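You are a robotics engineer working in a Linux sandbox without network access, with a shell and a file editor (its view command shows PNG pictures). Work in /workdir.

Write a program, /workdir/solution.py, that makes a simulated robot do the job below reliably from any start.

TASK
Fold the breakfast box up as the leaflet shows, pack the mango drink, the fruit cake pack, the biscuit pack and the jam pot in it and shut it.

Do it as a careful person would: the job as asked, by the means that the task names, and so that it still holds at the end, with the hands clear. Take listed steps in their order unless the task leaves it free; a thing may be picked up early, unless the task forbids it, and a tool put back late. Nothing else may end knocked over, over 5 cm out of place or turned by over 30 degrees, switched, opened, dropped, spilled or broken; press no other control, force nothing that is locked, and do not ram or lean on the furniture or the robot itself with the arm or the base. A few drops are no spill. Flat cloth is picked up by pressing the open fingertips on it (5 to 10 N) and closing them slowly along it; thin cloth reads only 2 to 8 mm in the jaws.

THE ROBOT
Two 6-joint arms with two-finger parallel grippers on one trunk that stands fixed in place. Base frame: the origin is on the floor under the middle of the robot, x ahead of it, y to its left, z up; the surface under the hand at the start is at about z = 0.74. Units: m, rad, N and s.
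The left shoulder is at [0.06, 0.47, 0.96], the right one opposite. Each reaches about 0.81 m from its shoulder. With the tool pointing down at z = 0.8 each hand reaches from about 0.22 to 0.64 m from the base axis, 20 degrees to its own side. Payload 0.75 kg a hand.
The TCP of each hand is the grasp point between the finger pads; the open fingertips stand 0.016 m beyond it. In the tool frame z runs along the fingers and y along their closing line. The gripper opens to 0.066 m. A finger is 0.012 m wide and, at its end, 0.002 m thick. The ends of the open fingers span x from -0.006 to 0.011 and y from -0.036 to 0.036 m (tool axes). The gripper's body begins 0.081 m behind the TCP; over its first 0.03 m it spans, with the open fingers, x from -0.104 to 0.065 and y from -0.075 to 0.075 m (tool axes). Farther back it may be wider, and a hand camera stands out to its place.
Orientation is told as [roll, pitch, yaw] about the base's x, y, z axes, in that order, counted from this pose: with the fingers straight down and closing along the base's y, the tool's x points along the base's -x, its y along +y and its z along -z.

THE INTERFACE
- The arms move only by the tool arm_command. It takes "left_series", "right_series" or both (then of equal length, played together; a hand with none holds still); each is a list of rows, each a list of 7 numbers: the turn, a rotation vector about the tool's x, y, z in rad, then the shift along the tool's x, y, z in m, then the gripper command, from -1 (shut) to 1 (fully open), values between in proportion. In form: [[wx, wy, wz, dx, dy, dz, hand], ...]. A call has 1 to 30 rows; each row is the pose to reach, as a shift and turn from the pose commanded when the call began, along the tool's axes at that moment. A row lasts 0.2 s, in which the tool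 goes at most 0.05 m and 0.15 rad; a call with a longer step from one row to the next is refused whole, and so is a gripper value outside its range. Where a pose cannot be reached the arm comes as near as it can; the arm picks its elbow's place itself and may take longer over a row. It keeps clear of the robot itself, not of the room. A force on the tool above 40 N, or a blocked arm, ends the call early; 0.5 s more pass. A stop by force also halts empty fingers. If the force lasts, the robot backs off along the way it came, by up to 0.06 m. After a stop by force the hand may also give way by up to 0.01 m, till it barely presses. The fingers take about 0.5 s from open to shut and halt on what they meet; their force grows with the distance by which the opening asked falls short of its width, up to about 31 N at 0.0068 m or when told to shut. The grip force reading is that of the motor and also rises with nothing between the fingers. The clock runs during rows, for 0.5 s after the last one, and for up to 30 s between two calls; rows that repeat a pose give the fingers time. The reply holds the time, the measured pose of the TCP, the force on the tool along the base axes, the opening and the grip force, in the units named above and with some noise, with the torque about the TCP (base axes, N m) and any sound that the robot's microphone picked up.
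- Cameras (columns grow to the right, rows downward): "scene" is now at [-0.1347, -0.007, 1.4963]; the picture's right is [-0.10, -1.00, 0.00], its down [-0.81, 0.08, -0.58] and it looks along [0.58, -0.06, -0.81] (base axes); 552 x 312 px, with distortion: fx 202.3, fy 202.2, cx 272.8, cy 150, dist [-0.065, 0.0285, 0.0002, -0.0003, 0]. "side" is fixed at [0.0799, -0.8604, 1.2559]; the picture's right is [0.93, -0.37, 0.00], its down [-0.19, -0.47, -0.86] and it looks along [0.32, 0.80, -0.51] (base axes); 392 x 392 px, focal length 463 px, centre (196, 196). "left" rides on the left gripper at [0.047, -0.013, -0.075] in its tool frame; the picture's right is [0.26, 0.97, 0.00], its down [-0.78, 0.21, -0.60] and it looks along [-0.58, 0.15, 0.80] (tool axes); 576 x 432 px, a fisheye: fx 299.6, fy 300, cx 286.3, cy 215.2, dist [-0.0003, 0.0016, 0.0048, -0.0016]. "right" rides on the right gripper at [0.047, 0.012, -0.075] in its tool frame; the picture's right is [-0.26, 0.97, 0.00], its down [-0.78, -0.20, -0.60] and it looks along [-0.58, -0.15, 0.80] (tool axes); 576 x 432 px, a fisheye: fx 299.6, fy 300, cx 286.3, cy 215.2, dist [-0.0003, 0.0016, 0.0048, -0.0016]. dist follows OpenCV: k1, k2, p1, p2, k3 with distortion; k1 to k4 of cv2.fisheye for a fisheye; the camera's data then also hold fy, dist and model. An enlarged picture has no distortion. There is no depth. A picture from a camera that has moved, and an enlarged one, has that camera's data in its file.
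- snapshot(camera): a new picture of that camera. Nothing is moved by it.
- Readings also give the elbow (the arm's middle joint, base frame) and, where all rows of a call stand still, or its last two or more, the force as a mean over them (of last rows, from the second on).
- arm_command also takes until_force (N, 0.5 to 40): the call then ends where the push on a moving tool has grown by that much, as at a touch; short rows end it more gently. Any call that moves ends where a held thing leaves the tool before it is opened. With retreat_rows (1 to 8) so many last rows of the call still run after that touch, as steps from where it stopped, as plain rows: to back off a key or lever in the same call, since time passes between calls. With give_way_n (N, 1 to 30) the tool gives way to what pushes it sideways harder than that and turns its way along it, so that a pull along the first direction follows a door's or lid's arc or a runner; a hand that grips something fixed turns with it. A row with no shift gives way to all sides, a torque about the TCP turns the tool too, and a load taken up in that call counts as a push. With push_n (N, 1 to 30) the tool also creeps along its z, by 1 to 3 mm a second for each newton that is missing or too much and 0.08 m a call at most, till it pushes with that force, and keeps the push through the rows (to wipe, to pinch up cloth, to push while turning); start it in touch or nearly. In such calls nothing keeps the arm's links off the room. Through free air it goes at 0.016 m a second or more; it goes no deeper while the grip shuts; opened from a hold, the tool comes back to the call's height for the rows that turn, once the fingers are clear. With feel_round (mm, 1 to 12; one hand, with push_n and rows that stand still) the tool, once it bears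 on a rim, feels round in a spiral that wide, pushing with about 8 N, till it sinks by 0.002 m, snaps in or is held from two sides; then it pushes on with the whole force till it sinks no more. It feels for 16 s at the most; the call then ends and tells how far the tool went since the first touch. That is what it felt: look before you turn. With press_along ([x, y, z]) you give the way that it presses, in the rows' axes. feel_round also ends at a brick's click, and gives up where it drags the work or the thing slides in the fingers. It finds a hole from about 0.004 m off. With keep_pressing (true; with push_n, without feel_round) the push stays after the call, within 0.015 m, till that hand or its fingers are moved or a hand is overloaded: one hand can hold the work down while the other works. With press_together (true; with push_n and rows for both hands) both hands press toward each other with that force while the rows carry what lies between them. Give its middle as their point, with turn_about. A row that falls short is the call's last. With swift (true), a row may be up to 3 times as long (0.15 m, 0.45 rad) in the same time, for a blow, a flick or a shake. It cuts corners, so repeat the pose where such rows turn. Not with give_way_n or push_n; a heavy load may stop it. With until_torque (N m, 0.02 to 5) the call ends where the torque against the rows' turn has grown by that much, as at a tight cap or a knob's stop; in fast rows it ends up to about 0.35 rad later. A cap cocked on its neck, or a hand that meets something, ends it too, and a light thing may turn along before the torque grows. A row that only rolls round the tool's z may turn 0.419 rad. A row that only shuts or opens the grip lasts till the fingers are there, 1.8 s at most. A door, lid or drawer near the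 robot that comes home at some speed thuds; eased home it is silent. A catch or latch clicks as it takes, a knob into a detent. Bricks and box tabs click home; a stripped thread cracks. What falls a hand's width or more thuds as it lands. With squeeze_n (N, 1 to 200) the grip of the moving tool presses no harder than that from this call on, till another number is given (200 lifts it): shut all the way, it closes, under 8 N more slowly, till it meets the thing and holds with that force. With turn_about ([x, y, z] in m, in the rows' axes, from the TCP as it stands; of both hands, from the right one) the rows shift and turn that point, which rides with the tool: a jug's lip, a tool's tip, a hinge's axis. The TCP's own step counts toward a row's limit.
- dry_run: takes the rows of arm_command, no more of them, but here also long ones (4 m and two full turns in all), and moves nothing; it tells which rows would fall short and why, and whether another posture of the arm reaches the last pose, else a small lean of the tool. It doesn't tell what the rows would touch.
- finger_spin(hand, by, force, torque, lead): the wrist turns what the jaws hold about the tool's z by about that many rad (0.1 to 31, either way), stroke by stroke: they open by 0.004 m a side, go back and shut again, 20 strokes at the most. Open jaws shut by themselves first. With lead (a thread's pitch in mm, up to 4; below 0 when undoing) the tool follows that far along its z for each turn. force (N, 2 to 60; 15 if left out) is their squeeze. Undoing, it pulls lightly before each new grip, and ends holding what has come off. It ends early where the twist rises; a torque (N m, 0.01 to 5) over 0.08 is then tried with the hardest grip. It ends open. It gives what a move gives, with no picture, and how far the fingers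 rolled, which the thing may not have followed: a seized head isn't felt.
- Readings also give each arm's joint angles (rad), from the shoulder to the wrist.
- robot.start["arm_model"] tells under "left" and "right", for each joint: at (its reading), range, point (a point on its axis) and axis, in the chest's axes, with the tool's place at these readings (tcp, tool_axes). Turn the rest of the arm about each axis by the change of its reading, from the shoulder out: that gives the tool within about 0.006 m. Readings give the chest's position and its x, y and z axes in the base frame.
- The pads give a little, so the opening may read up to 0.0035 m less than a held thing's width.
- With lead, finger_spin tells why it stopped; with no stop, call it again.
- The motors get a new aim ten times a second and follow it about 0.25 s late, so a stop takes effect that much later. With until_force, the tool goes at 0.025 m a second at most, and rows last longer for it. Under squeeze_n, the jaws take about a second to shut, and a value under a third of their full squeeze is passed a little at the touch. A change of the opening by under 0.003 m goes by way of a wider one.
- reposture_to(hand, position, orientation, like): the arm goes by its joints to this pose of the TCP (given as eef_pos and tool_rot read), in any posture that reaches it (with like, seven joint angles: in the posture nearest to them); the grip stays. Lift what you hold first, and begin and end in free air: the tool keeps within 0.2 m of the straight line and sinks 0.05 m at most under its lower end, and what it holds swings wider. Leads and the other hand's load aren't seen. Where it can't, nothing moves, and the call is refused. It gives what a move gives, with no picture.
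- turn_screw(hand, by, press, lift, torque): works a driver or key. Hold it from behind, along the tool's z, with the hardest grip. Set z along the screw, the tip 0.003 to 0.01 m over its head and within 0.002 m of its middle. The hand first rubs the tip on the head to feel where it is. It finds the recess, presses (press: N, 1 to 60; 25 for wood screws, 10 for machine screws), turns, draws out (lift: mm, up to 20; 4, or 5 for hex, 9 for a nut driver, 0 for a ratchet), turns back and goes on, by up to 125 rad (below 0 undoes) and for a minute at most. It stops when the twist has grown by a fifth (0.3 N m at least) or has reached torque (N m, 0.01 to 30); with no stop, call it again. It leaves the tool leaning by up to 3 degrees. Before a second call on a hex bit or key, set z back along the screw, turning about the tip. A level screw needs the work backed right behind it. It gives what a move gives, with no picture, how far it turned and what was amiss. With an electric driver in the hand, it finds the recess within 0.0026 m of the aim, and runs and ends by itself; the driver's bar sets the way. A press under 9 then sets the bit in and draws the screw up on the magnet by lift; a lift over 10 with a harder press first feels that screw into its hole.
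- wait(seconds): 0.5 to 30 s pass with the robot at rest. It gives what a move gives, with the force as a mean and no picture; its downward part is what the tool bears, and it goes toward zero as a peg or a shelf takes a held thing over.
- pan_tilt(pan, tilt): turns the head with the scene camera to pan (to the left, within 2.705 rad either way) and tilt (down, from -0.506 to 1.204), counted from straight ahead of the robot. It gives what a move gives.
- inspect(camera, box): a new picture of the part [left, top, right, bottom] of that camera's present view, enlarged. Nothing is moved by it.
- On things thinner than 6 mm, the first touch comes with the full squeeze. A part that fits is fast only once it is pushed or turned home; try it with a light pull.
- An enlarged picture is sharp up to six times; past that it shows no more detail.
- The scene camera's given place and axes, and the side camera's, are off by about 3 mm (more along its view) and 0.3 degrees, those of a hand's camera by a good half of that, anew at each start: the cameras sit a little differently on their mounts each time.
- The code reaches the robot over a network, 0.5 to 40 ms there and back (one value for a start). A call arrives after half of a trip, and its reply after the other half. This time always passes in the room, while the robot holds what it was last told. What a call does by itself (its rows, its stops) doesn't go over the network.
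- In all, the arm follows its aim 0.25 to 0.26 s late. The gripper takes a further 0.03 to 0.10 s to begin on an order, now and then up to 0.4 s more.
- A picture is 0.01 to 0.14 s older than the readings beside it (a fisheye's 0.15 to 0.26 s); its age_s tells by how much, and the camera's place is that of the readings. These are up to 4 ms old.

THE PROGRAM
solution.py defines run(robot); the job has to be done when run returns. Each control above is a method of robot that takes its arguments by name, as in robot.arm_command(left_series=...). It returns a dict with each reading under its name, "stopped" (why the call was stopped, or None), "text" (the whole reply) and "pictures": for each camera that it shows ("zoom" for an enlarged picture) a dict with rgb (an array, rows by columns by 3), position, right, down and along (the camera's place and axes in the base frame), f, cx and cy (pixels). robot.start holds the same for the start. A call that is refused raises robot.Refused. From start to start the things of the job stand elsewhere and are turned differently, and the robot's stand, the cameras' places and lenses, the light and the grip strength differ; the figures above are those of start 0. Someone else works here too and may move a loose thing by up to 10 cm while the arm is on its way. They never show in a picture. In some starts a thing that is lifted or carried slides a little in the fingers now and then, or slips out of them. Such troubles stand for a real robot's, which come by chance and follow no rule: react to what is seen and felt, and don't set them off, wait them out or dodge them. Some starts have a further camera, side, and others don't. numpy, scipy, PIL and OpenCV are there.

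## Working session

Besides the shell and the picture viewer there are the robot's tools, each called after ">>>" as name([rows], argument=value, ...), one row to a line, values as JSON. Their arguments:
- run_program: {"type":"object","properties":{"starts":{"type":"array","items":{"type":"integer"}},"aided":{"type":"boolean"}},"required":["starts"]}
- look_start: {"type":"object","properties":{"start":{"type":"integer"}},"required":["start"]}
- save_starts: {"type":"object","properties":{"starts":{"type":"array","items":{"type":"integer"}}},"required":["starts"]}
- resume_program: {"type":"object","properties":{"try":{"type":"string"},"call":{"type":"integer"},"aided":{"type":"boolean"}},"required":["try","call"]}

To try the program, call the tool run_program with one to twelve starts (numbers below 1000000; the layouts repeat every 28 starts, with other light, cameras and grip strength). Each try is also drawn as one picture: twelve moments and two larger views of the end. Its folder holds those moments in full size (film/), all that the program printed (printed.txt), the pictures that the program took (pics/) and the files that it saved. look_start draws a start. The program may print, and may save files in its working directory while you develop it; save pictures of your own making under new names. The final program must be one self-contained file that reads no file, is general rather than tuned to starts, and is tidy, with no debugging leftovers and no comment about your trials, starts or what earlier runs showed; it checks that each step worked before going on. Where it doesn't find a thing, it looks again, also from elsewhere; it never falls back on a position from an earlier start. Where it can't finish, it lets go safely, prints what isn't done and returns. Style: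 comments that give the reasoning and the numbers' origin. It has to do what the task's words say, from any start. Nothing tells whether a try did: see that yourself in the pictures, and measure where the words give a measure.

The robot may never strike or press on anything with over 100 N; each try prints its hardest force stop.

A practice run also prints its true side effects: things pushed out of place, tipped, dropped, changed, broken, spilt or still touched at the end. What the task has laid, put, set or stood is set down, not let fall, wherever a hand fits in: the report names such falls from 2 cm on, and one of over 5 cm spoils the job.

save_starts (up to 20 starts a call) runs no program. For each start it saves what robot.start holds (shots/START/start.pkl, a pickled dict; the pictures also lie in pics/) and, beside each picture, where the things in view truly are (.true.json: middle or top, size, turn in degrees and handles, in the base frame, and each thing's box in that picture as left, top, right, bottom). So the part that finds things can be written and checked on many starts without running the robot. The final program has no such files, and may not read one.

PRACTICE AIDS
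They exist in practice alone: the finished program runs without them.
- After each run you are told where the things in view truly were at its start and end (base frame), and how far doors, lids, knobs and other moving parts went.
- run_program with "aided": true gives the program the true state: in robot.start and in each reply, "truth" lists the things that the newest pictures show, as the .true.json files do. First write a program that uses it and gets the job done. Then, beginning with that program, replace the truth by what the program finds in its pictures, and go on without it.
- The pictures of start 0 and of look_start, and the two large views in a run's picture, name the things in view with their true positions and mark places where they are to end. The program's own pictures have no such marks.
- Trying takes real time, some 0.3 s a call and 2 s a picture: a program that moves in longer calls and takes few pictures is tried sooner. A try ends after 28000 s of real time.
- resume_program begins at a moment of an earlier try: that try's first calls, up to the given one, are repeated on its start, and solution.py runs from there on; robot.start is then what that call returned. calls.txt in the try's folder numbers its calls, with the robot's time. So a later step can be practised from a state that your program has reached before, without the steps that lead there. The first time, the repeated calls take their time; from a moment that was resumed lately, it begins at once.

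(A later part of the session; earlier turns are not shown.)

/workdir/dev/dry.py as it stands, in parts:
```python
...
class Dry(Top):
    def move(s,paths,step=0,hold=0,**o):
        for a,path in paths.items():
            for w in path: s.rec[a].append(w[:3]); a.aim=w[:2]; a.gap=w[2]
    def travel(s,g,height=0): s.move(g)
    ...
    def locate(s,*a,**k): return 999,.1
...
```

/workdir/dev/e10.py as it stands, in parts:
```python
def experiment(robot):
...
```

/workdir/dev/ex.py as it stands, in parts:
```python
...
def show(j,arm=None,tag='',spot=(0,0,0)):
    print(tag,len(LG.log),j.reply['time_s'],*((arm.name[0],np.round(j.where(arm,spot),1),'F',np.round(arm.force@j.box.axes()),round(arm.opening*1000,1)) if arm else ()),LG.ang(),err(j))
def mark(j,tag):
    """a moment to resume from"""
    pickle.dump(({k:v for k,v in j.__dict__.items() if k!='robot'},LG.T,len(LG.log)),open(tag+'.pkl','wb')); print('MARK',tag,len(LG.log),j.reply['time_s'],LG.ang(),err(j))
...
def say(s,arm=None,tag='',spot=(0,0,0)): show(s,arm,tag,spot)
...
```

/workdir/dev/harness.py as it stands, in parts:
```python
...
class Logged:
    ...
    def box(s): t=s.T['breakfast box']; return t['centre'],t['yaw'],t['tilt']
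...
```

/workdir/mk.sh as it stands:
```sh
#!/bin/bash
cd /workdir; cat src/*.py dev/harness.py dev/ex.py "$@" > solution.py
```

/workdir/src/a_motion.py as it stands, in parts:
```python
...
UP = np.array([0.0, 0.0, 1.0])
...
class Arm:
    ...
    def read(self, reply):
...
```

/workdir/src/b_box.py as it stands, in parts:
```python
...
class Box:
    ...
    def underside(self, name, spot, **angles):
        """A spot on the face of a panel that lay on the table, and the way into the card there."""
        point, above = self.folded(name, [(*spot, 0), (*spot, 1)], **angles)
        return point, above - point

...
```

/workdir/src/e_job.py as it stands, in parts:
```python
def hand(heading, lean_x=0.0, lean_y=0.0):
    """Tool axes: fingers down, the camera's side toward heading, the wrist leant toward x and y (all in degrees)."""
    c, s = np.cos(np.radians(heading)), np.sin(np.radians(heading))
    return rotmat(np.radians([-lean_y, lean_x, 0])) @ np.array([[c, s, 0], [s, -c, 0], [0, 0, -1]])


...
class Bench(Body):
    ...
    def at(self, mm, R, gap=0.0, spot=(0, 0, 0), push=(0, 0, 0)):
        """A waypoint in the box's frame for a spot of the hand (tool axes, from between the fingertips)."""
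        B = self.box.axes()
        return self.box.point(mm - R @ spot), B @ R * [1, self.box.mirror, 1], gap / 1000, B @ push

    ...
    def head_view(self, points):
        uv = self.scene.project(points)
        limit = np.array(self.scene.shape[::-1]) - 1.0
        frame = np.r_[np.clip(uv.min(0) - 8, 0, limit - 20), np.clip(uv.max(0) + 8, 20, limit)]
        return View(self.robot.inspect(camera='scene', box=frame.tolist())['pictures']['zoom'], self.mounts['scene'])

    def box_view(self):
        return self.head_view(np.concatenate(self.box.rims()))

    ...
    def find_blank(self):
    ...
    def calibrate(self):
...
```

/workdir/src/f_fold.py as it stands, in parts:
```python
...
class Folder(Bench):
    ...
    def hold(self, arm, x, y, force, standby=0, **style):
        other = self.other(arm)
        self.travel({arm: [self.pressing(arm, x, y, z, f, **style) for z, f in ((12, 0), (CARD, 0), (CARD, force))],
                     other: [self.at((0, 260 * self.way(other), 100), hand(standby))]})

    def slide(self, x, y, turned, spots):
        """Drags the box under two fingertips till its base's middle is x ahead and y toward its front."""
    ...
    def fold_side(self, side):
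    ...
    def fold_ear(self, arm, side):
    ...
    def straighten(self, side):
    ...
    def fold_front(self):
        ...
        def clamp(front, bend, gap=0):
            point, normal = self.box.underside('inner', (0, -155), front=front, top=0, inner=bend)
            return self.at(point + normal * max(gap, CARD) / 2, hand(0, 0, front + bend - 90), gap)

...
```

```bash
cd /workdir && cat src/e_job.py src/f_fold.py
```

```text
def hand(heading, lean_x=0.0, lean_y=0.0):
    """Tool axes: fingers down, the camera's side toward heading, the wrist leant toward x and y (all in degrees)."""
    c, s = np.cos(np.radians(heading)), np.sin(np.radians(heading))
    return rotmat(np.radians([-lean_y, lean_x, 0])) @ np.array([[c, s, 0], [s, -c, 0], [0, 0, -1]])


OPEN = 66.0
SCENE_SPREAD = [0.003, 0.003, 0.005, 0.005, 0.005, 0.005]
MOUNT_SPREAD = [0.0017, 0.0017, 0.0025, 0.003, 0.003, 0.003]
JOINT_SPREAD = [0.012, 0.008, 0.012, 0.025, 0.03, 0.05]
PLAY_SPREAD = [0.0006, 0.0006, 0.0006, 0.002, 0.002, 0.002]


def loose(values, spreads):
    return [(values, k, spread) for k, spread in enumerate(spreads)]


class Bench(Body):
    def __init__(self, robot):
        super().__init__(robot)
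        self.box = Box()
        self.items = breakfast()
        self.mounts = {name: np.zeros(6) for name in ('scene', 'left', 'right')}
        self.scene = None
        self.fore, self.rear = self.arms

    def free(self, arm, x, y, z, heading=180, lean_x=0, lean_y=0, gap=OPEN):
        """A waypoint in the base frame, given for the left arm and mirrored for the right one."""
        s = arm.side
        return np.array([x, y * s, z]), hand(heading * s, lean_x, lean_y * s), gap / 1000

    def at(self, mm, R, gap=0.0, spot=(0, 0, 0), push=(0, 0, 0)):
        """A waypoint in the box's frame for a spot of the hand (tool axes, from between the fingertips)."""
        B = self.box.axes()
        return self.box.point(mm - R @ spot), B @ R * [1, self.box.mirror, 1], gap / 1000, B @ push

    def where(self, arm, spot=(0, 0, 0)):
        return self.box.local(arm.tip + arm.R @ np.multiply(spot, [1, self.box.mirror, 1]) / 1000)

    def raised(self, arm, z):
        tip, R = arm.aim
        return np.array([*tip[:2], max(tip[2], TABLE + z / 1000)]), R, arm.gap

    def travel(self, goals, height=90):
        """Up, across and down to each hand's first waypoint, then on through its others."""
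        paths = {}
        for arm, path in goals.items():
            start, (tip, R, gap) = self.raised(arm, height), path[0][:3]
            end = np.array([*tip[:2], max(tip[2], TABLE + height / 1000)])
            q0, q1 = arm.joints_for(*start[:2]), arm.joints_for(end, R)
            across = [(start[0] + (end - start[0]) * u, arm.fk(q0 + (q1 - q0) * u + arm.offset)[1], gap)
                      for u in (0.25, 0.5, 0.75, 1)]
            paths[arm] = [start] + across + path
        self.move(paths)

    def parked(self, arm):
        return [self.free(arm, 0.36, 0.45, 0.93)]

    def park(self, *arms):
        self.travel({arm: self.parked(arm) for arm in arms or self.arms})

    def hand_view(self, arm):
        return View(self.robot.snapshot(camera=arm.name)['pictures'][arm.name], self.mounts[arm.name], arm)

    def head_view(self, points):
        uv = self.scene.project(points)
        limit = np.array(self.scene.shape[::-1]) - 1.0
        frame = np.r_[np.clip(uv.min(0) - 8, 0, limit - 20), np.clip(uv.max(0) + 8, 20, limit)]
        return View(self.robot.inspect(camera='scene', box=frame.tolist())['pictures']['zoom'], self.mounts['scene'])

    def box_view(self):
        return self.head_view(np.concatenate(self.box.rims()))

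    def look_around(self):
        self.scene = View(self.robot.snapshot(camera='scene')['pictures']['scene'], self.mounts['scene'])
        return self.scene

    def box_unknowns(self):
        return loose(self.box.pose, (0.03, 0.03, 0.15))

    def find_blank(self):
        self.park()
        self.call('pan_tilt', pan=0.0, tilt=0.95)
        self.call('wait', seconds=0.5)
        self.box.pose[:] = 0.4, 0, 0
        if search_box(self.box, self.look_around(), np.radians(np.arange(0, 360, 6))) < 0.5:
            raise Failed('the flat box is not to be seen')
        fit(self.box, [self.scene], self.box_unknowns(), (6, 4, 3))
        if np.cos(self.box.pose[2]) > 0:
            self.box.mirror, self.fore, self.rear = -1, self.right, self.left

    def calibrate(self):
        views = [self.box_view()]
        for pose in ((0.47, 0.25, 0.87, 110, 15, 0), (0.42, 0.17, 0.85, 90, 0, 20), (0.34, 0.19, 0.86, 100, -8, -12),
                     (0.33, 0.14, 0.85, 175, -12, 5), (0.43, 0.15, 0.87, 235, 5, 12)):
            self.move({arm: [self.free(arm, *pose)] for arm in self.arms}, hold=2)
            views += [self.hand_view(arm) for arm in self.arms]
        views.append(self.box_view())
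        unknowns = self.box_unknowns() + loose(self.mounts['scene'], SCENE_SPREAD)
        for arm in self.arms:
            unknowns += loose(arm.offset, JOINT_SPREAD) + loose(self.mounts[arm.name], MOUNT_SPREAD)
        for view in views[1:-1]:
            unknowns += loose(view.play, PLAY_SPREAD)
        count, error = fit(self.box, views, unknowns, (45, 45, 30, 20, 12, 8, 6, 5, 5))
        print('calibrated', count, round(error, 2))
        for arm in self.arms:
            arm.read(self.reply)
            p, R = arm.fk(arm.aim_q + arm.offset)
            arm.aim = p + R @ TIP, R

    def locate(self, *arms, creases=()):
        views = [self.box_view()] + [self.hand_view(arm) for arm in arms]
        unknowns = self.box_unknowns()
        fit(self.box, views[:1], unknowns, (20, 12, 8))
        unknowns += [(self.box.angles, name, 15.0) for name in creases]
        if arms:
            unknowns += loose(views[0].play, [0.002] * 2 + [0.001] * 3 + [0.01])
        return fit(self.box, views, unknowns, (20, 12, 8, 5, 5))


HEEL = (-5, 0, 0)
X, Y = np.eye(3)[:2]


def spin(axis, degrees):
    return turn(axis, np.radians(degrees))


class Folder(Bench):
    def way(self, arm):
        """Toward this arm's shoulder along the box's y."""
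        return 1 if arm is self.rear else -1

    def pressing(self, arm, x, y, z=CARD, force=0, heading=-85, lean=-25):
        heading *= self.way(arm)
        R = hand(heading) @ spin(Y, -lean)
        return self.at((x, y, z), R, 0, HEEL, -UP * force)

    def hold(self, arm, x, y, force, standby=0, **style):
        other = self.other(arm)
        self.travel({arm: [self.pressing(arm, x, y, z, f, **style) for z, f in ((12, 0), (CARD, 0), (CARD, force))],
                     other: [self.at((0, 260 * self.way(other), 100), hand(standby))]})

    def slide(self, x, y, turned, spots):
        """Drags the box under two fingertips till its base's middle is x ahead and y toward its front."""
        box = self.box
        goal = np.array([x, y * box.mirror, np.radians(90 + (90 + turned) * box.mirror)])
        goal[2] += np.round((box.pose[2] - goal[2]) / (2 * np.pi)) * 2 * np.pi

        def finger(arm, spot, pose, force=0, up=0):
            tip = box.point((*spot, CARD + up), pose)
            return tip, hand(105 * arm.side, -5, 8 * arm.side), 0.0, -UP * force

        def ease(arm, spot):
            ends = [finger(arm, spot, pose) for pose in (box.pose, goal)]
            backed = ends[0][0][0] - box.point((0, 70, 0))[0]
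            return min(0.15, 10 * backed + 0.1, 2 * (0.58 - ends[0][0][0]), *(arm.margin(*end[:2]) for end in ends)) + abs(spot[1]) / 1e4 - abs(spot[0]) / 1e5

        for attempt in range(7):
            missing = goal - box.pose
            print('missing', np.round(missing * [1000, 1000, 57.3]), end=' ')
            if (abs(missing) < [0.005, 0.008, 0.03]).all():
                return
            chosen = {arm: max(((u, v) for u in (-70, -35, 0, 35) for v in spots if v * self.way(arm) > 0),
                               key=lambda spot: ease(arm, spot)) for arm in self.arms}
            self.travel({arm: [finger(arm, spot, box.pose, force, up) for force, up in ((0, 10), (0, 0), (10, 0))]
                         for arm, spot in chosen.items()}, height=15 if attempt else 90)
            paths = {}
            for arm, spot in chosen.items():
                paths[arm] = [finger(arm, spot, box.pose + missing * u, 10) for u in (0.3, 0.6, 0.9, 1.2)]
                drag = 5 * unit(paths[arm][-1][0] - paths[arm][0][0])
                paths[arm] = [(tip, R, gap, push + drag) for tip, R, gap, push in paths[arm]]
            self.move(paths, step=0.012)
            self.move({arm: [self.raised(arm, 15)] for arm in self.arms})
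            search_box(box, self.look_around(), box.pose[2] + missing[2] * np.linspace(0, 1.2, 9))
            self.locate()
        raise Failed('the box does not slide')

    def other(self, arm):
        return self.fore if arm is self.rear else self.rear

    def lift_edge(self, arm, name, crease, edge, along, heading, push):
        """Raises a flat panel to 72 degrees; returns the spot of the finger that it then leans on."""
        _, hinge, way, _ = PANELS[crease]
        edge, inward = np.array([*edge, 0.0]), -np.array([*way, 0.0])
        radius = np.dot(edge[:2] - hinge, way)
        upright = hand(heading)
        corner, face = upright.T @ (5 * along - 33 * inward), upright.T @ (-33 * inward)

        def axes(lean, pitch, yaw):
            return (spin(np.cross(along, inward), yaw) @ spin(np.cross(inward, UP), lean)
                    @ spin(np.cross(along, UP), pitch) @ upright)

        def walk(depth, z, lean=11, pitch=-3, yaw=12, share=1.0, down=0):
            return self.at(edge + depth * inward + z * UP, axes(lean, pitch, yaw), OPEN, corner,
                           inward * share * (push + attempt) - UP * down)

        for attempt in range(4):
            self.travel({arm: [walk(-7.5, 50, share=0)] * 2}, height=60)
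            self.locate(arm)
            self.move({arm: [walk(-7.5, z, share=0) for z in (8, 3)] + [walk(-7.5, 0, share=0, down=3)]})
            self.move({arm: [walk(1, 0, share=0.1, down=4), walk(1, 0, down=3), walk(1, 0, down=2)]}, step=0.005)
            self.move({arm: [walk(1, 3, pitch=8), walk(1, 5.5, pitch=20)]}, swing=0.06)
            self.move({arm: [walk(1, 5.5, 13, 20, -4), walk(1, 5.5, 22, 20, -8)]}, swing=0.06)
            self.say(arm, 'hooked', corner)
            if (self.where(arm, corner) - edge) @ inward < 0.75 * (push + attempt):
                break
        else:
            raise Failed(f'no finger gets under the edge of the {name}')
        self.move({arm: [walk(1 + radius * (1 - np.cos(a)), radius * np.sin(a), 22, 20, -8)
                         for a in np.radians([14, 21, 28])]}, step=0.004)
        self.say(arm, 'arc', corner)
        path = []
        for angle, over, lean, pitch, share in ((36, 6, 22, 15, 0.8), (46, 12, 22, 10, 0.6), (58, 17, 20, 5, 0.5),
                                                (72, 18, 15, 0, 0.4)):
            R = axes(lean, pitch, -0.4 * pitch)
            tip = self.box.folded(name, edge, **{crease: angle}) + R[:, 2] * over
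            path.append(self.at(tip, R, OPEN, face, inward * share * push))
        self.move({arm: path}, step=0.008)
        self.say(arm, 'up', face)
        return face

    def dwell(self, arm):
        for _ in range(2):
            self.move({arm: [(*arm.aim, arm.gap, arm.push + (arm.aim[0] - arm.tip) * 700)]}, hold=10)

    def fold_side(self, side):
        s, name, arm = SIDES[side], side + ' side', self.fore
        y = -62
        self.hold(self.rear, -15, 38, 26, standby=-60 * s)
        face = self.lift_edge(arm, name, name, (146.5 * s, y), -s * Y, -90 * s, 11)

        def behind(angle, radius=38, force=0):
            point, normal = self.box.underside(name, ((96.5 + radius) * s, y), **{name: angle})
            return self.at(point, hand(-90 * s, 0, -12), OPEN, face, normal * force)

        self.move({arm: [behind(92, force=5)]}, step=0.015)
        self.box.angles[name] = 88
        self.locate(creases=[name])
        self.move({arm: [behind(112, force=6), behind(131, force=6)]}, step=0.015)
        self.dwell(arm)
        self.say(arm, 'over', face)
        self.move({arm: [behind(95), behind(62), behind(62, 70)]}, step=0.02)
        self.box.angles[name] = 75

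    def fold_ear(self, arm, side):
        s, w = SIDES[side], self.way(arm)
        name = side + (' back ear' if arm is self.rear else ' front ear')
        R = self.stirring(arm, s)

        def behind(angle, force=0, up=0):
            point, normal = self.box.underside(name, ((96.5 + 42) * s, (88 + 36) * w), **{name: angle})
            return self.at(point - 7 * normal + up * UP, R, spot=(0, 0, -12), push=normal * force)

        self.travel({arm: [behind(-25, up=50)] * 2})
        self.locate(arm)
        self.move({arm: [behind(-25)] + [behind(a, 2) for a in range(0, 151, 15)]}, step=0.012)
        self.dwell(arm)
        self.say(arm, name)
        self.move({arm: [behind(a) for a in (120, 90, 65)] + [behind(65, up=50)]}, step=0.02)
        self.box.angles.update({name: 86, side + ' side': 67})

    def straighten(self, side):
        s, name, arm = SIDES[side], side + ' side', self.rear

        def behind(angle, radius=40, force=0):
            point, normal = self.box.underside(name, ((96.5 + radius) * s, 70), **{name: angle})
            return self.at(point - 7 * normal, self.stirring(arm, s), push=normal * force)

        self.move({arm: [behind(45, 75), behind(45), behind(70), behind(92, force=3)]}, step=0.02, hold=2)
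        self.say(arm, 'straight')
        self.move({arm: [behind(55), behind(55, 75)]})
        self.box.angles[name] = 75

    def stirring(self, arm, s):
        w = self.way(arm)
        return hand(45, 16, 22) if s < 0 < w else hand(30 * w, 0, 17 * w)

    def fold_front(self):
        arm = self.fore
        self.lift_edge(arm, 'inner', 'front', (0, -197), X, 0, 9)

        def clamp(front, bend, gap=0):
            point, normal = self.box.underside('inner', (0, -155), front=front, top=0, inner=bend)
            return self.at(point + normal * max(gap, CARD) / 2, hand(0, 0, front + bend - 90), gap)

        self.move({arm: [clamp(72, 4, gap) for gap in (66, 55, 44, 33, 22, 11, 5, 0, 0)] + [clamp(92, 0)]},
                  step=0.02, hold=15)
        self.say(arm, 'clamped')
        self.move({arm: [clamp(92 - 0.8 * bend, bend) for bend in (20, 40, 60, 80)]}, step=0.01, swing=0.06, hold=10)
        self.say(arm, 'bent')
        self.move({arm: [clamp(42, 62), clamp(54, 44)] + [clamp(54, 44, 6)] * 2}, step=0.015)
        self.say(arm, 'back')

        def over(bend, lean, gap, force):
            point, normal = self.box.underside('inner', (0, -183), front=86, top=bend / 2, inner=bend / 2)
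            gap = gap or (point[1] + 94) / np.cos(np.radians(lean))
            return self.at(point, hand(0, 0, -lean), gap, (0, -gap / 2, 0), normal * force)

        R = hand(0, 0, -10)
        self.move({arm: [self.at((0, y, z), R, gap) for y, z, gap in
                         ((-121, 75, 24), (-121, 112, 24), (-185, 112, 50), (-185, 66, 50), (-150, 66, 50))]})
        self.say(arm, 'behind')
        for row in ((65, 10, 55, 4), (85, 15, 60, 5), (105, 15, 54, 6), (122, 12, 0, 6), (140, 8, 0, 6), (158, 4, 0, 4), (175, 0, 0, 0)):
            self.move({arm: [over(*row)]}, step=0.008)
            self.say(arm, row[0])
            self.head_view(self.box.point([(-120, -130, 0), (120, -20, 80), (-120, -20, 80), (120, -130, 0)]))
        self.move({arm: [self.at((0, -88, 18), hand(0))]}, hold=4)
        self.say(arm, 'pinched')
```

View /workdir/pics/g.png

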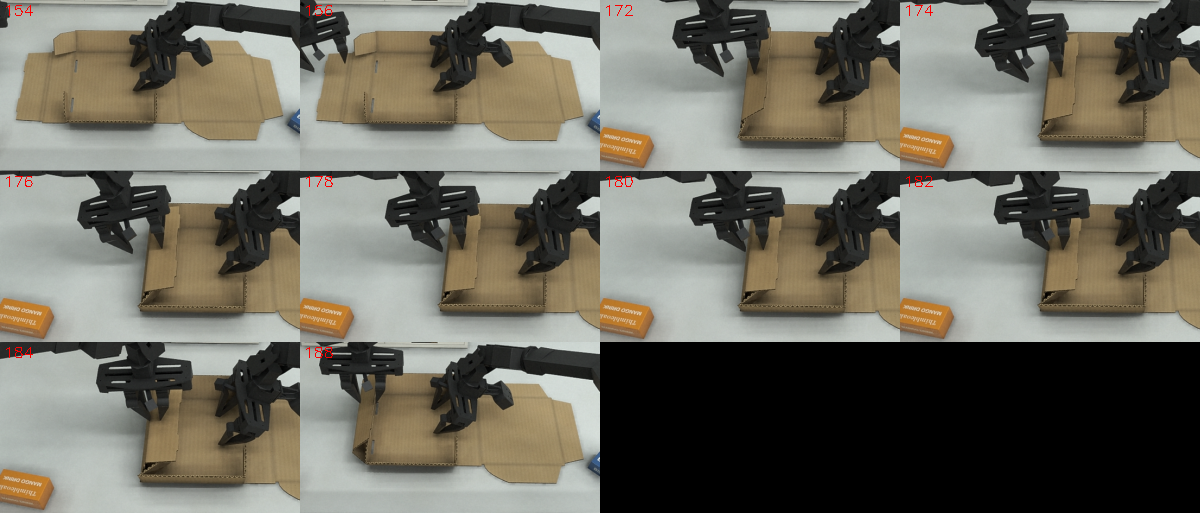

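```bash
cd /workdir && cat src/c_sight.py src/d_items.py
```

```text
def ramp(x, zero, one):
    return np.clip((x - zero) / (one - zero), 0, 1)


def sample(image, uv):
    uv = np.asarray(uv, np.float32)
    return cv2.remap(image, uv[..., 0], uv[..., 1], cv2.INTER_LINEAR)


def silhouette(outlines, shape):
    mask = np.zeros(shape, np.uint8)
    for uv in outlines:
        cv2.fillPoly(mask, [np.round(np.clip(uv, -3000, 3000) * 16).astype(np.int32)], 1, shift=4)
    return mask


def table_grid(x0, x1, y0, y1, pitch, z=TABLE):
    x, y = np.meshgrid(np.arange(x0, x1, pitch), np.arange(y0, y1, pitch))
    return np.stack([x, y, np.full_like(x, z)], -1)


class View:
    def __init__(self, picture, mount, arm=None):
        self.picture, self.mount, self.arm = picture, mount, arm
        self.play = np.zeros(6)
        self.told = (np.array(picture['position']),
                     np.column_stack([picture['right'], picture['down'], picture['along']]))
        if arm:
            self.q = arm.q.copy()
            p, R = arm.fk(self.q)
            self.told = R.T @ (self.told[0] - p), R.T @ self.told[1]
        rgb = cv2.GaussianBlur(np.asarray(picture['rgb'], np.float32), (0, 0), 0.8)
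        self.shape = rgb.shape[:2]
        seen = sample(rgb, self.project(table_grid(0.25, 0.61, -0.55, 0.55, 0.006))).reshape(-1, 3)
        seen = seen[seen.min(1) > 0]
        if len(seen) < 50:
            seen = rgb.reshape(-1, 3)
        white = np.median(seen[seen[:, 2] >= 0.85 * np.percentile(seen[:, 2], 95)], 0)
        self.rgb = r, g, b = np.moveaxis((rgb + 2) / (white + 2), -1, 0)
        self.red, self.yellow = np.log(r / g), np.log(g / b)
        warm = self.red + self.yellow
        self.tint = r - b
        self.card = (ramp(warm, 0.2, 0.35) * ramp(warm, 1.1, 0.9) * ramp(self.red, 0.45, 0.35)
                     * ramp(self.yellow, 0.08, 0.16) * ramp(r, 0.2, 0.3))
        self.table = ramp(np.hypot(self.red, self.yellow), 0.22, 0.12) * ramp(g, 0.42, 0.55)

    def pose(self):
        p, R = self.told
        if self.arm:
            p0, R0 = self.arm.fk(self.q + self.arm.offset)
            p, R = p0 + R0 @ p, R0 @ R
        error = self.mount + self.play
        return p + R @ error[:3], R @ rotmat(error[3:])

    def project(self, points):
        p, R = self.pose()
        x, y, z = np.moveaxis((points - p) @ R, -1, 0)
        pic = self.picture
        if pic.get('model') == 'fisheye':
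            r = np.hypot(x, y) + 1e-12
            t = np.minimum(np.arctan2(r, z), 1.5)
            scale = t * np.polyval([*pic['dist'][::-1], 1], t * t) / r
            a, b = x * scale, y * scale
        else:
            a, b = x / np.maximum(z, 1e-3), y / np.maximum(z, 1e-3)
            if pic.get('model') == 'radial':
                k1, k2, p1, p2, k3 = pic['dist']
                r2 = a * a + b * b
                scale = np.polyval([k3, k2, k1, 1], r2)
                a, b = (a * scale + 2 * p1 * a * b + p2 * (r2 + 2 * a * a),
                        b * scale + p1 * (r2 + 2 * b * b) + 2 * p2 * a * b)
        return np.stack([pic['cx'] + pic['f'] * a, pic['cy'] + pic.get('fy', pic['f']) * b], -1)

    def shadow(self, points, z=TABLE):
        """Where the lines of sight through these points meet a level plane."""
        eye = self.pose()[0]
        return (eye + (points - eye) * ((z - eye[2]) / (points[..., 2:] - eye[2])))[..., :2]

    def agreement(self, box):
        mask = silhouette([self.project(rim) for rim in box.rims()], self.shape)
        return float((self.card - self.table)[mask > 0].sum())

    def edges(self, box, reach):
        """Pairs points of the box's silhouette with the nearest change from card to table."""
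        outlines = [self.project(rim) for rim in box.rims()]
        mask = silhouette(outlines, self.shape).astype(np.float32)
        along = np.concatenate([np.roll(uv, -1, 0) - np.roll(uv, 1, 0) for uv in outlines])
        twin = np.concatenate([outlines[k ^ 1] for k in range(len(outlines))])
        plain = np.concatenate([np.tile(flags, 2) for _, flags in RIMS.values()])
        uv = np.concatenate(outlines)
        normal = along[:, ::-1] * [1, -1] / (np.linalg.norm(along, axis=1, keepdims=True) + 1e-9)
        cover = sample(mask, uv[:, None] + normal[:, None] * np.array([-5, -2.5, 2.5, 5])[:, None]) @ [1, 1, -1, -1]
        normal *= np.sign(cover)[:, None]
        inside = (uv > 6).all(1) & (uv < np.array(self.shape[::-1]) - 7).all(1)
        index = np.flatnonzero(plain & inside & (abs(cover) > 1.7) & (((uv - twin) * normal).sum(1) >= 0))
        if not len(index):
            return index, uv[index], normal[index]
        steps = np.arange(-reach - 5, reach + 6)
        line = uv[index, None] + normal[index, None] * steps[:, None]
        card, table, tint = (sample(image, line) for image in (self.card, self.table, self.tint))
        n = 2 * reach + 1
        score = sum(card[:, k:k + n] for k in range(5)) * sum(table[:, k:k + n] for k in range(6, 11)) / 25
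        best = np.argmax(score * (1 - 0.3 * abs(steps[5:-5]) / reach), 1)
        near = np.take_along_axis(tint, best[:, None] + np.arange(11), 1)
        on, off = near[:, :2].mean(1), near[:, -2:].mean(1)
        share = np.clip((near[:, 2:-2] - off[:, None]) / np.maximum(on - off, 0.02)[:, None], 0, 1)
        found = uv[index] + normal[index] * (best - reach + share.sum(1) - 3.5)[:, None]
        good = score[np.arange(len(best)), best] > 0.5
        return index[good], found[good], normal[index][good]


def fit(box, views, unknowns, reaches):
    """unknowns: (container, key, spread) - each is changed in place, held near its value by its spread."""
    spread = np.array([s for _, _, s in unknowns])
    moved = np.zeros(len(unknowns))
    for reach in reaches:
        pairs = [view.edges(box, reach) for view in views]

        def misfit():
            points = np.concatenate(box.rims())
            return np.concatenate([((view.project(points[index]) - found) * normal).sum(1)
                                   for view, (index, found, normal) in zip(views, pairs)])

        r = misfit()
        if len(r) < 12:
            return 0, np.inf
        J = []
        for holder, key, s in unknowns:
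            holder[key] += s * 1e-3
            J.append((misfit() - r) / 1e-3)
            holder[key] -= s * 1e-3
        J, step = np.array(J).T, np.zeros(len(unknowns))
        for _ in range(5):
            weight = 0.2 / (1 + ((r + J @ step) / (0.15 * reach)) ** 2)
            step = np.linalg.solve(J.T @ (J * weight[:, None]) + np.eye(len(step)), -J.T @ (weight * r) - moved)
        moved += step
        for (holder, key, _), change in zip(unknowns, step * spread):
            holder[key] += change
    left = abs(r + J @ step)
    return int((left < 1.5).sum()), float(np.median(left))


def search_box(box, view, yaws):
    """Slides the box's silhouette over the whole table for the place with most card and least table in it."""
    pitch, half = 0.005, 0.55
    grid = table_grid(0.2 - half, 0.65 + half, -0.35 - half, 0.35 + half, pitch)
    evidence = sample(view.card - view.table, view.project(grid))
    evidence[(grid[..., 0] < 0.15) | (grid[..., 0] > 0.8)] = 0
    size, best = int(2 * half / pitch), (-np.inf, None)
    for yaw in yaws:
        box.pose[2] = yaw
        shape = silhouette([(view.shadow(rim) - box.pose[:2] + half) / pitch for rim in box.rims()], (size, size))
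        _, score, _, (i, j) = cv2.minMaxLoc(cv2.matchTemplate(evidence, shape.astype(np.float32), cv2.TM_CCORR))
        best = max(best, (score / shape.sum(), (*(grid[j, i, :2] + half), yaw)))
    box.pose[:] = best[1]
    return best[0]


def block(length, width, height):
    return np.array([(x * length / 2, y * width / 2, z * height) for x in (-1, 1) for y in (-1, 1) for z in (0, 1)])


def pack_shapes(length, width, height):
    return [(size, block(*size)) for size in ((length, width, height), (length, height, width))]


def pot_shapes(across, height, lid):
    ring = [(across / 2 * np.cos(a), across / 2 * np.sin(a)) for a in np.radians(np.arange(0, 360, 15))]
    return [((across, across, height), np.array([(x, y, z) for x, y in ring for z in (height - lid, height)])),
            ((height, across, across),
             np.array([(x, y, z + across / 2) for y, z in ring for x in (height / 2 - lid, height / 2)]))]


COMPASS = np.array([(np.cos(a), np.sin(a)) for a in np.radians(np.arange(0, 360, 10))])


class Item:
    def __init__(self, name, shapes, colour, squeeze):
        self.name, self.shapes, self.colour, self.squeeze = name, shapes, colour, squeeze
        self.size = shapes[0][0]
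        self.pose = None

    def corners(self):
        return block(*self.size) @ turn(UP, self.pose[2]).T / 1000 + [*self.pose[:2], TABLE]

    def sightings(self, view, area):
        """For each patch of this item's colour: (misfit in mm, pose, size as it lies)."""
        grid = table_grid(*area, 0.001)
        uv = view.project(grid)
        red, yellow, light = (sample(image, uv) for image in (view.red, view.yellow, view.rgb.max(0)))
        mask = (self.colour(red, yellow) & (light > 0.2)).astype(np.uint8)
        mask = cv2.morphologyEx(mask, cv2.MORPH_OPEN, np.ones((3, 3), np.uint8))
        count, labels = cv2.connectedComponents(cv2.dilate(mask, np.ones((9, 9), np.uint8)))
        hidden = cv2.dilate(cv2.erode(((light < 0.36) & (labels == 0)).astype(np.uint8), np.ones((5, 5), np.uint8)),
                            np.ones((19, 19), np.uint8))
        found = []
        for k in range(1, count):
            patch = (labels == k) & (mask > 0)
            if not 300 < patch.sum() < 30000:
                continue
            points = grid[patch][:, :2]
            reach = points @ COMPASS.T
            extent, cut = reach.max(0), hidden[patch][reach.argmax(0)] > 0
            pixel = 1000 * np.linalg.norm(grid[patch].mean(0) - view.pose()[0]) / view.picture['f']
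            for order, (size, shape) in enumerate(self.shapes):
                def misfit(pose):
                    corners = shape @ turn(UP, pose[2]).T / 1000 + [*pose[:2], TABLE]
                    over = ((view.shadow(corners) @ COMPASS.T).max(0) - extent) * 1000 + pose[3] * pixel
                    return np.r_[np.where(cut & (over > 0), 0.1 * over, over), 4 * (pose[3] - 1.3)]

                best = min((least_squares(misfit, [*points.mean(0), yaw, 1], x_scale=[0.01, 0.01, 0.3, 1], ftol=1e-4)
                            for yaw in np.arange(0, 6.2, 1.05)), key=lambda result: result.cost)
                found.append((np.sqrt(np.mean(best.fun ** 2)) + 0.7 * order + 4 * cut.mean(), tuple(best.x[:3]), size))
        return sorted(found)


def orange(red, yellow):
    return (red > 0.3) & (yellow > 0.52) & (red > 0.31 * yellow)


def wine(red, yellow):
    return (red > 0.3) & (yellow < 0.6 * red)


def blue(red, yellow):
    return (red < -0.16) & (yellow < -0.16)


def gold(red, yellow):
    return (yellow > 0.45) & (abs(red) < 0.12 + 0.14 * yellow)


def breakfast():
    return [Item('mango drink', pack_shapes(84, 46, 33), orange, 20),
            Item('fruit cake pack', pack_shapes(80, 50, 32), wine, 5),
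            Item('biscuit pack', pack_shapes(75, 45, 26), blue, 6),
            Item('jam pot', pot_shapes(43, 35, 8), gold, 20)]
```

```bash
cd /workdir && cat dev/harness.py dev/ex.py dev/e10.py dev/e12.py dev/fake.py dev/dry.py; ./last.sh 30 260
```

```text
# ---- development harness ----
import pickle, traceback, os
np.set_printoptions(precision=4, suppress=True, linewidth=220)
TRUE={'front':'front wall','top':'wall top','inner':'inner wall','back':'back wall','lid':'lid','flap':'lid flap','sideR':'right side','sideL':'left side','earBR':'right back ear','earBL':'left back ear','earFR':'right front ear','earFL':'left front ear','wingR':'right lid wing','wingL':'left lid wing'}
class Logged:
    def __init__(s,robot):
        s._r=robot; s.first=s.start=robot.start; s.Refused=robot.Refused; s.log=[]; s.T={}; s.seen=set(); s.note(robot.start); s.keys=None; s.only=None; s.extra=None
    def note(s,r):
        if r.get('truth'):
            s.seen={t['name'] for t in r['truth']}
            for t in r['truth']: s.T[t['name']]=t
    def ang(s,*names): return ' '.join(f"{n}={s.T['breakfast box '+TRUE[n]]['now']}"+('' if 'breakfast box '+TRUE[n] in s.seen else '?') for n in (names or s.only or TRUE) if 'breakfast box '+TRUE[n] in s.T and (names or abs(s.T['breakfast box '+TRUE[n]]['now'])>0.9))
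    def box(s): t=s.T['breakfast box']; return t['centre'],t['yaw'],t['tilt']
    def __getattr__(s,n):
        if n.startswith('__'): raise AttributeError(n)
        f=getattr(s._r,n)
        def g(**a):
            r=f(**a); s.note(r); s.log.append((n,a,r,s.extra() if s.extra else None))
            odd={k:v for k,v in r.items() if k not in s.start and 'joints allow' not in k and 'mean force' not in k and k not in('truth','stops so far')}
            if (odd or r.get('stopped')) and n not in('inspect','snapshot','dry_run'): print('   !!',len(s.log),n,r.get('stopped'),odd)
            return r
        return g
def run(robot):
    global LG
    import sys
    import types
    m=sys.modules['sol']=types.ModuleType('sol')
    for k,v in list(globals().items()):
        if isinstance(v,(type,types.FunctionType)) and getattr(v,'__module__','')==Arm.__init__.__module__: v.__module__='sol'; setattr(m,k,v)
    keep=sys.stdout; sys.stdout=open('dev.txt','w',buffering=1)
    LG=Logged(robot)
    try: experiment(LG)
    except Exception: print(*[f"{f.name}:{f.lineno}" for f in traceback.extract_tb(sys.exc_info()[2])[1:]],"Error",repr(sys.exc_info()[1]))
    finally:
        sys.stdout=keep
        pickle.dump((LG.first,LG.log),open('log.pkl','wb'))


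def true_pose(truth):
    T={t['name']:t for t in truth}; b=T['breakfast box']; A=[0j]; Bp=[complex(*b['centre'][:2])]
    for k,c in (('front',-91.5j),('back',91.5j),('sideR',96.5),('sideL',-96.5)):
        if 'breakfast box '+TRUE[k] in T: A.append(c); Bp.append(complex(*T['breakfast box '+TRUE[k]]['pivot'][:2]))
    if all(abs(T.get('breakfast box '+n,{'now':9})['now'])<2 for n in('lid','back wall')):
        for k,c in (('lid',142.7j),('flap',315.6j),('wingR',92+229.4j),('wingL',-92+229.4j)):
            if 'breakfast box '+TRUE[k] in T: A.append(c); Bp.append(complex(*T['breakfast box '+TRUE[k]]['pivot'][:2]))
    A=np.array(A)/1000; Bp=np.array(Bp)
    z=np.sum((Bp-Bp.mean())*np.conj(A-A.mean()))+.003*np.exp(1j*np.radians(b['yaw'])); z/=abs(z); c=Bp.mean()-z*A.mean()
    return c.real,c.imag,float(np.angle(z))
def err(j):
    if 'breakfast box' not in LG.T: return ''
    d=j.box.pose-true_pose([LG.T[n] for n in LG.seen|{'breakfast box'}]); d[2]=(d[2]+np.pi)%(2*np.pi)-np.pi
    return 'err'+str(np.round(d*[1000,1000,57.3],1))+(f" tilt {LG.box()[2]}" if LG.box()[2] else '')
def show(j,arm=None,tag='',spot=(0,0,0)):
    print(tag,len(LG.log),j.reply['time_s'],*((arm.name[0],np.round(j.where(arm,spot),1),'F',np.round(arm.force@j.box.axes()),round(arm.opening*1000,1)) if arm else ()),LG.ang(),err(j))
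def mark(j,tag):
    """a moment to resume from"""
    pickle.dump(({k:v for k,v in j.__dict__.items() if k!='robot'},LG.T,len(LG.log)),open(tag+'.pkl','wb')); print('MARK',tag,len(LG.log),j.reply['time_s'],LG.ang(),err(j))
def restore(cls,robot,src,tag):
    d,T,n=pickle.load(open(f'/workdir/runs/{src}/{tag}.pkl','rb')); j=cls.__new__(cls); j.__dict__.update(d); j.robot=robot
    robot.T={**T,**robot.T}; robot.log=[None]*n
    if type(robot._r).__name__=='Fake': robot._r.fake(j)
    return j
def say(s,arm=None,tag='',spot=(0,0,0)): show(s,arm,tag,spot)
Bench.say=say
def experiment(robot):
    j=Folder(robot); j.find_blank(); j.calibrate(); mark(j,'cal')
    for side,x,y,t in (('far',.374,.062,10),('near',.445,.04,0)):
        j.slide(x,y,t,(-175,-117,-60,117,180,240,300,335)); mark(j,'s'+side)
        j.fold_side(side); mark(j,side)
        j.fold_ear(j.fore,side)
        j.hold(j.fore,-15,-60,12,30); j.fold_ear(j.rear,side); mark(j,'e'+side)
    j.hold(j.rear,-15,40,22); j.locate(creases=['far side','near side']); print(j.box.angles['far side'],j.box.angles['near side']); mark(j,'front')
    j.lift_edge(j.fore,'inner','front',(0,-197),X,0,9); mark(j,'up')
def experiment(robot):
    j=restore(Folder,robot,'026_start7','front'); a=j.fore
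    LG.only=('front','top','inner','sideR','sideL','earFR','earFL')
    j.fold_front()
    j.move({a:[j.at((0,-88,18),hand(0),30),j.at((0,-88,90),hand(0),30)]}); show(j,a,'rel'); j.box_view(); mark(j,'roll')
"""fake.py start [run call]: runs solution.py against a robot that simply goes where it is told (reach / step checks only)."""
import sys,os,pickle,json,glob,numpy as np
sys.path[:0]=['/workdir','/workdir/dev']
import solution as S
from scipy.spatial.transform import Rotation as Rot
n=int(sys.argv[1])
from clear import check,report
class Fake:
    class Refused(Exception): pass
    def __init__(s):
        st=pickle.load(open(f'/workdir/shots/{n%28}/start.pkl','rb')); s.pics=st['pictures']
        T={}
        for f in glob.glob(f'/workdir/shots/{n%28}/pics/*.true.json'):
            t=json.load(open(f))
            for x in (t if isinstance(t,list) else t['things']): T[x['name']]=x
        st['truth']=list(T.values()); s.cmd={a:S.Arm(a,st).cmd for a in('left','right')}
        if len(sys.argv)>3:
            _,log=pickle.load(open(f'/workdir/runs/{sys.argv[2]}/log.pkl','rb')); e=log[int(sys.argv[3])-1]; st=dict(e[2]); s.cmd={a:x['cmd'] for a,x in zip(('left','right'),e[3])}
        s.start=st; s.r=dict(st); s.r['pictures']={}; s.n=0
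    def fake(s,j):
        s.cmd={a.name:a.cmd for a in j.arms}; s.r=dict(j.reply)
    def put(s,a,p,R):
        s.cmd[a]=(p,R); s.r[a+'_eef_pos']=list(p); s.r[a+'_tool_rot']=list(Rot.from_matrix(R@S.DOWN).as_euler('xyz'))
    def arm_command(s,**k):
        P={a:[(*s.cmd[a],s.r[a+'_finger_gap'])] for a in s.cmd}
        for a in('left','right'):
            rows=k.get(a+'_series')
            if rows is None: continue
            assert len(rows)<=30; last=np.zeros(7); p,R=s.cmd[a]
            for r in map(np.array,rows):
                if np.linalg.norm(r[3:6]-last[3:6])>.05 or np.linalg.norm(S.rotvec(S.rotmat(last[:3]).T@S.rotmat(r[:3])))>.15: raise s.Refused(f'step {last} {r}')
                last=r
            P[a]=[(p+R@r[3:6],R@S.rotmat(r[:3]),(r[6]+1)*.033) for r in map(np.array,rows)]
            s.put(a,p+R@r[3:6],R@S.rotmat(r[:3])); s.r[a+'_finger_gap']=(r[6]+1)*.033; T=len(rows)*.2+.5
        check(P)
        s.r['time_s']=round(s.r['time_s']+T,1); return dict(s.r)
    def reposture_to(s,hand,position,orientation,like=None):
        s.put(hand,np.array(position),Rot.from_euler('xyz',orientation).as_matrix()@S.DOWN); return dict(s.r)
    def snapshot(s,camera): return dict(pictures={camera:s.pics[camera]})
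    def inspect(s,camera,box): return dict(pictures={'zoom':s.pics[camera]})
    def wait(s,**k): return dict(s.r)
    pan_tilt=wait
sb=S.search_box
def search(box,*a):
    L=sys._getframe(1).f_locals
    if 'goal' in L: box.pose[:]=L['goal']; return .9
    return sb(box,*a) if sys._getframe(1).f_code.co_name=='find_blank' else .9
S.search_box=search
S.STIFF=S.STIFF*1e9; S.Arm.lead=lambda s,q:0*q
S.fit=lambda *a:(999,.1)
f=Fake(); d=f'/tmp/fake_start{n}'; os.makedirs(d,exist_ok=True); os.chdir(d); S.run(f)
t=open('dev.txt').read().splitlines()
bad=[l for l in t if 'cannot' in l or 'Error' in l or 'Refused' in l or l.startswith('  File')]
print(n,'sim time',f.r['time_s'],'lines',len(t),*[b[-200:] for b in bad],sep=' | ')
report(float(os.environ.get('CL',12)))
"""pose design: j = job with box at a given place; rec(fn) -> poses; gap(posesA,posesB); env(poses)"""
import sys,pickle,numpy as np,itertools
sys.path[:0]=['/workdir','/workdir/dev']
import solution as S, clear
from solution import *
class R0: start=pickle.load(open('/workdir/shots/0/start.pkl','rb'))
Top=[c for c in vars(S).values() if isinstance(c,type) and issubclass(c,S.Bench)][-1]
class Dry(Top):
    def move(s,paths,step=0,hold=0,**o):
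        for a,path in paths.items():
            for w in path: s.rec[a].append(w[:3]); a.aim=w[:2]; a.gap=w[2]
    def travel(s,g,height=0): s.move(g)
    def park(s,*a): pass
    def call(s,*a,**k): pass
    def locate(s,*a,**k): return 999,.1
    def say(s,*a): pass
j=Dry(R0); F,K=j.fore,j.rear
def place(x,y=.07,t=0): j.box.pose[:]=x,y,np.pi+np.radians(t)
def rec(fn,*a,**k): j.rec={F:[],K:[]}; fn(*a,**k); return j.rec
def cloud(a,w):
    tip,R,g=w[:3]; p=tip-R@TIP; N,B=clear.boxes(a.name,g); return N,B,p,R,(B[:,None,:,0]+clear.U*(B[:,None,:,1]-B[:,None,:,0]))@R.T+p
def dist(A,Bc):
    N,B,p,R,_=A; q=((Bc[4]-p)@R)[:,:,None]; e=np.maximum(B[:,:,0]-q,q-B[:,:,1]); return (np.linalg.norm(np.maximum(e,0),axis=-1)+np.minimum(e.max(-1),0)).min()*1000
def apart(a,WA,b,WB):
    CA=[cloud(a,w) for w in WA]; CB=[cloud(b,w) for w in WB]
    return round(min(min(dist(x,y),dist(y,x)) for x in CA for y in CB))
def margin(a,W): return round(min(a.margin(*w[:2]) for w in W),2)
def env(a,W):
    P=np.array([cloud(a,w)[4] for w in W])
    return dict(m=margin(a,W),plate=round(np.maximum(P[...,0]-.185,P[...,2]-.833).min()*1000-12),leaf=round(np.maximum(.61+.15*(P[...,2]-.74)-P[...,0],P[...,2]-1.0).min()*1000),table=round(P[:,:4,:,2].min()*1000-740))
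def card(a,W,names=None,parts=slice(None)):
    """least distance of the hand from the rims of these panels as the model has them"""
    pts=np.concatenate([j.box.point(j.box.folded(n,np.c_[RIMS[n][0],np.full(len(RIMS[n][0]),1.5)])) for n in names])
    out=[]
    for w in W: N,B,p,R,_=cloud(a,w); out.append(dist((N,B[parts],p,R,0),(0,0,0,0,pts[None])))
    return round(min(out)-1.5)
def qs(a,W): Q=np.array([a.joints_for(*w[:2]) for w in W]); return np.round(Q.min(0),2),np.round(Q.max(0),2)
/workdir/runs/028_start7
hooked 131 251.4 l [ -1.9 -196.9 5.8] F [-7. -3. -4.] 66.0 front=2.7 top=1.4 inner=1.0 sideR=61.2 sideL=55.7 earFR=84.8 earFL=43.5 err[4.4 2.7 0.5]
arc 132 254.8 l [ -2.3 -180.2 52.1] F [ 1. -5. -4.] 66.0 front=19.9 top=12.2 inner=11.0 sideR=61.2 sideL=55.7 earFR=84.8 earFL=43.5 err[4.2 2.7 0.5]
up 133 257.8 l [ -0. -119.8 85.6] F [ 6. -7. 0.] 66.0 front=65.3 top=8.0 inner=6.9 sideR=61.2 sideL=55.7 earFR=84.8 earFL=74.0 err[4.2 2.7 0.5]
clamped 135 264.5 l [ -1.5 -92.5 66.5] F [ 6. -7. 2.] 2.0 front=85.9 top=3.8 inner=2.5 sideR=61.2 sideL=55.6 earFR=87.4 earFL=87.1 err[4.2 2.9 0.6]
bent 136 268.7 l [ -1.9 -136.3 39.3] F [ 1. -1. 3.] 2.0 front=30.5 top=12.1 inner=62.4 sideR=61.2 sideL=55.6 earFR=85.0 earFL=59.6 err[4.2 2.7 0.5]
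back 137 270.0 l [ 0.8 -124.4 51.5] F [ 6. -6. 1.] 6.5 front=51.7 top=3.0 inner=36.7 sideR=61.2 sideL=55.6 earFR=85.0 earFL=64.1 err[4.2 2.7 0.5]
behind 138 272.6 l [ -0.7 -151.7 68.4] F [ 5. -4. 1.] 50.3 front=50.3 top=4.6 inner=43.7 sideR=61.2 sideL=55.6 earFR=85.0 earFL=62.9 err[4.2 2.7 0.5]
65 139 274.8 l [ -0.1 -93.5 68.5] F [ 6. -7. 2.] 54.7 front=98.2 top=3.8 inner=39.1 sideR=63.2 sideL=57.6 earFR=110.1 earFL=111.5 err[4.2 2.7 0.5]
85 141 276.0 l [ -0. -84.5 57.2] F [-5. 5. 11.] 60.5 front=101.7 top=8.9 inner=52.6 sideR=65.7 sideL=62.5 earFR=125.0 earFL=126.4 err[4.4 2.7 0.5]
105 143 277.0 l [ -0.2 -80.1 55.1] F [ 9. -6. 17.] 54.7 front=102.5 top=10.1 inner=56.0 sideR=67.3 sideL=65.0 earFR=129.5 earFL=130.8 err[4.4 2.7 0.5]
122 145 278.0 l [ -0.3 -70.9 56.6] F [12. -7. 22.] 36.0 front=102.4 top=12.4 inner=58.5 sideR=69.4 sideL=67.6 earFR=133.4 earFL=134.8 err[4.2 2.7 0.5]
140 147 279.0 l [ -0.3 -67.5 56.7] F [13. -3. 24.] 31.3 front=103.4 top=13.2 inner=59.3 sideR=68.2 sideL=69.3 earFR=139.7 earFL=138.4 err[4.2 2.7 0.5]
158 149 280.5 l [ -0.5 -64.6 57.8] F [13. -1. 27.] 24.1 front=103.0 top=13.0 inner=61.1 sideR=68.9 sideL=69.9 earFR=140.2 earFL=139.5 err[4.2 2.7 0.5]
175 151 281.5 l [ -2.2 -66. 57.9] F [12. -2. 26.] 17.0 front=103.9 top=13.7 inner=61.0 sideR=69.8 sideL=68.6 earFR=143.5 earFL=144.0 err[4.2 2.7 0.5]
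pinched 153 283.2 l [ -3.5 -65.9 55.5] F [ 3. 6. 29.] 0.0 front=109.1 top=25.4 inner=46.1 sideR=63.4 sideL=62.5 earFR=151.1 earFL=149.0 err[4.2 2.9 0.6]
rel 154 284.9 l [ 0.4 -87.3 90.7] F [ 0. -1. -4.] 29.9 front=61.6 top=40.3 inner=34.0 sideR=61.0 sideL=58.8 earFR=92.1 earFL=87.4 err[4.2 2.9 0.6]
MARK roll 155 284.9 front=61.4 top=40.2 inner=34.0 sideR=61.0 sideL=58.8 earFR=91.4 earFL=86.6 err[4.2 2.9 0.6]
```

```bash
cd /workdir && python3 - <<'E'
s=open('src/f_fold.py').read()
i=s.index("        self.move({arm: [clamp(92 - 0.8 * bend")
s=s[:i]+'''        self.move({arm: [clamp(*state) for state in ((72, 22), (52, 45), (32, 70), (18, 92), (10, 112))]},
                  step=0.01, swing=0.06, hold=15)
        self.say(arm, 'bent')
        self.move({arm: [clamp(32, 86), clamp(54, 62)] + [clamp(54, 62, 8)] * 2}, step=0.015)
        self.say(arm, 'back')
        tip, R = arm.aim
        self.move({arm: [(tip - 0.055 * R[:, 2], R, 0.016)]})

    def roll_front(self):
        arm = self.fore

        def backing(y, z, lean=45, gap=42, force=0):
            return self.at((0, y, z), hand(0, 0, -lean), gap, (0, gap / 2, 0), Y * force)

        def over(bend, lean, force):
            point, _ = self.box.underside('inner', (0, -183), front=88, top=bend / 4, inner=bend * 3 / 4)
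            gap = (point[1] + 94.5) / np.cos(np.radians(lean))
            return self.at(point, hand(0, 0, -lean), gap, (0, -gap / 2, 0), 4 * Y - force * UP)

        self.travel({arm: [backing(-165, 42)]}, height=100)
        self.say(arm, 'behind')
        for y, force in ((-135, 1), (-116, 2), (-105, 3), (-95, 4)):
            self.move({arm: [backing(y, 42, force=force)]}, step=0.008)
            self.say(arm, y, (0, 21, 0))
        for row in ((90, 35, 3), (110, 25, 5), (130, 15, 5), (150, 7, 3), (170, 0, 0)):
            self.move({arm: [over(*row)]}, step=0.008)
            self.say(arm, row[0])
            self.head_view(self.box.point([(-120, -130, 0), (120, -20, 80), (-120, -20, 80), (120, -130, 0)]))
        self.move({arm: [self.at((0, -88, 18), hand(0), push=4 * Y)]}, hold=4)
        self.say(arm, 'pinched')
'''
open('src/f_fold.py','w').write(s)
open('dev/e10.py','w').write('''def experiment(robot):
    j=Folder(robot); j.find_blank(); j.calibrate(); mark(j,'cal')
    for side,x,y,t in (('far',.374,.062,10),('near',.445,.04,0)):
        j.slide(x,y,t,(-175,-117,-60,117,180,240,300,335)); mark(j,'s'+side)
        j.fold_side(side); mark(j,side)
        j.fold_ear(j.fore,side)
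        j.hold(j.fore,-15,-60,12,30); j.fold_ear(j.rear,side); j.straighten(side); mark(j,'e'+side)
    j.hold(j.rear,-15,60,22); j.locate(creases=['far side','near side']); print(j.box.angles['far side'],j.box.angles['near side']); mark(j,'front')
    LG.only=('front','top','inner','sideR','sideL','earFR','earFL'); a=j.fore
    j.fold_front(); mark(j,'bent'); j.roll_front()
    j.move({a:[j.at((0,-88,18),hand(0),30),j.at((0,-88,90),hand(0),30)]}); show(j,a,'rel'); j.box_view(); mark(j,'roll')
''')
E
./mk.sh dev/e10.py; CL=14 python3 dev/fake.py 7; CL=14 python3 dev/fake.py 6
```

```text
7 | sim time | 97.9 | lines | 11 | experiment:889 straighten:768 move:148 Error Failed('the right hand cannot reach [0.5393 0.0201 0.7885] [ 0.7446  1.1487  0.5796  0.2019  0.9763 -0.2915]')
6 | sim time | 97.1 | lines | 11 | experiment:889 straighten:768 move:148 Error Failed('the left hand cannot reach [ 0.5393 -0.0201  0.7885] [ 0.7446  1.1487  0.5796  0.2019  0.9763 -0.2915]')
```

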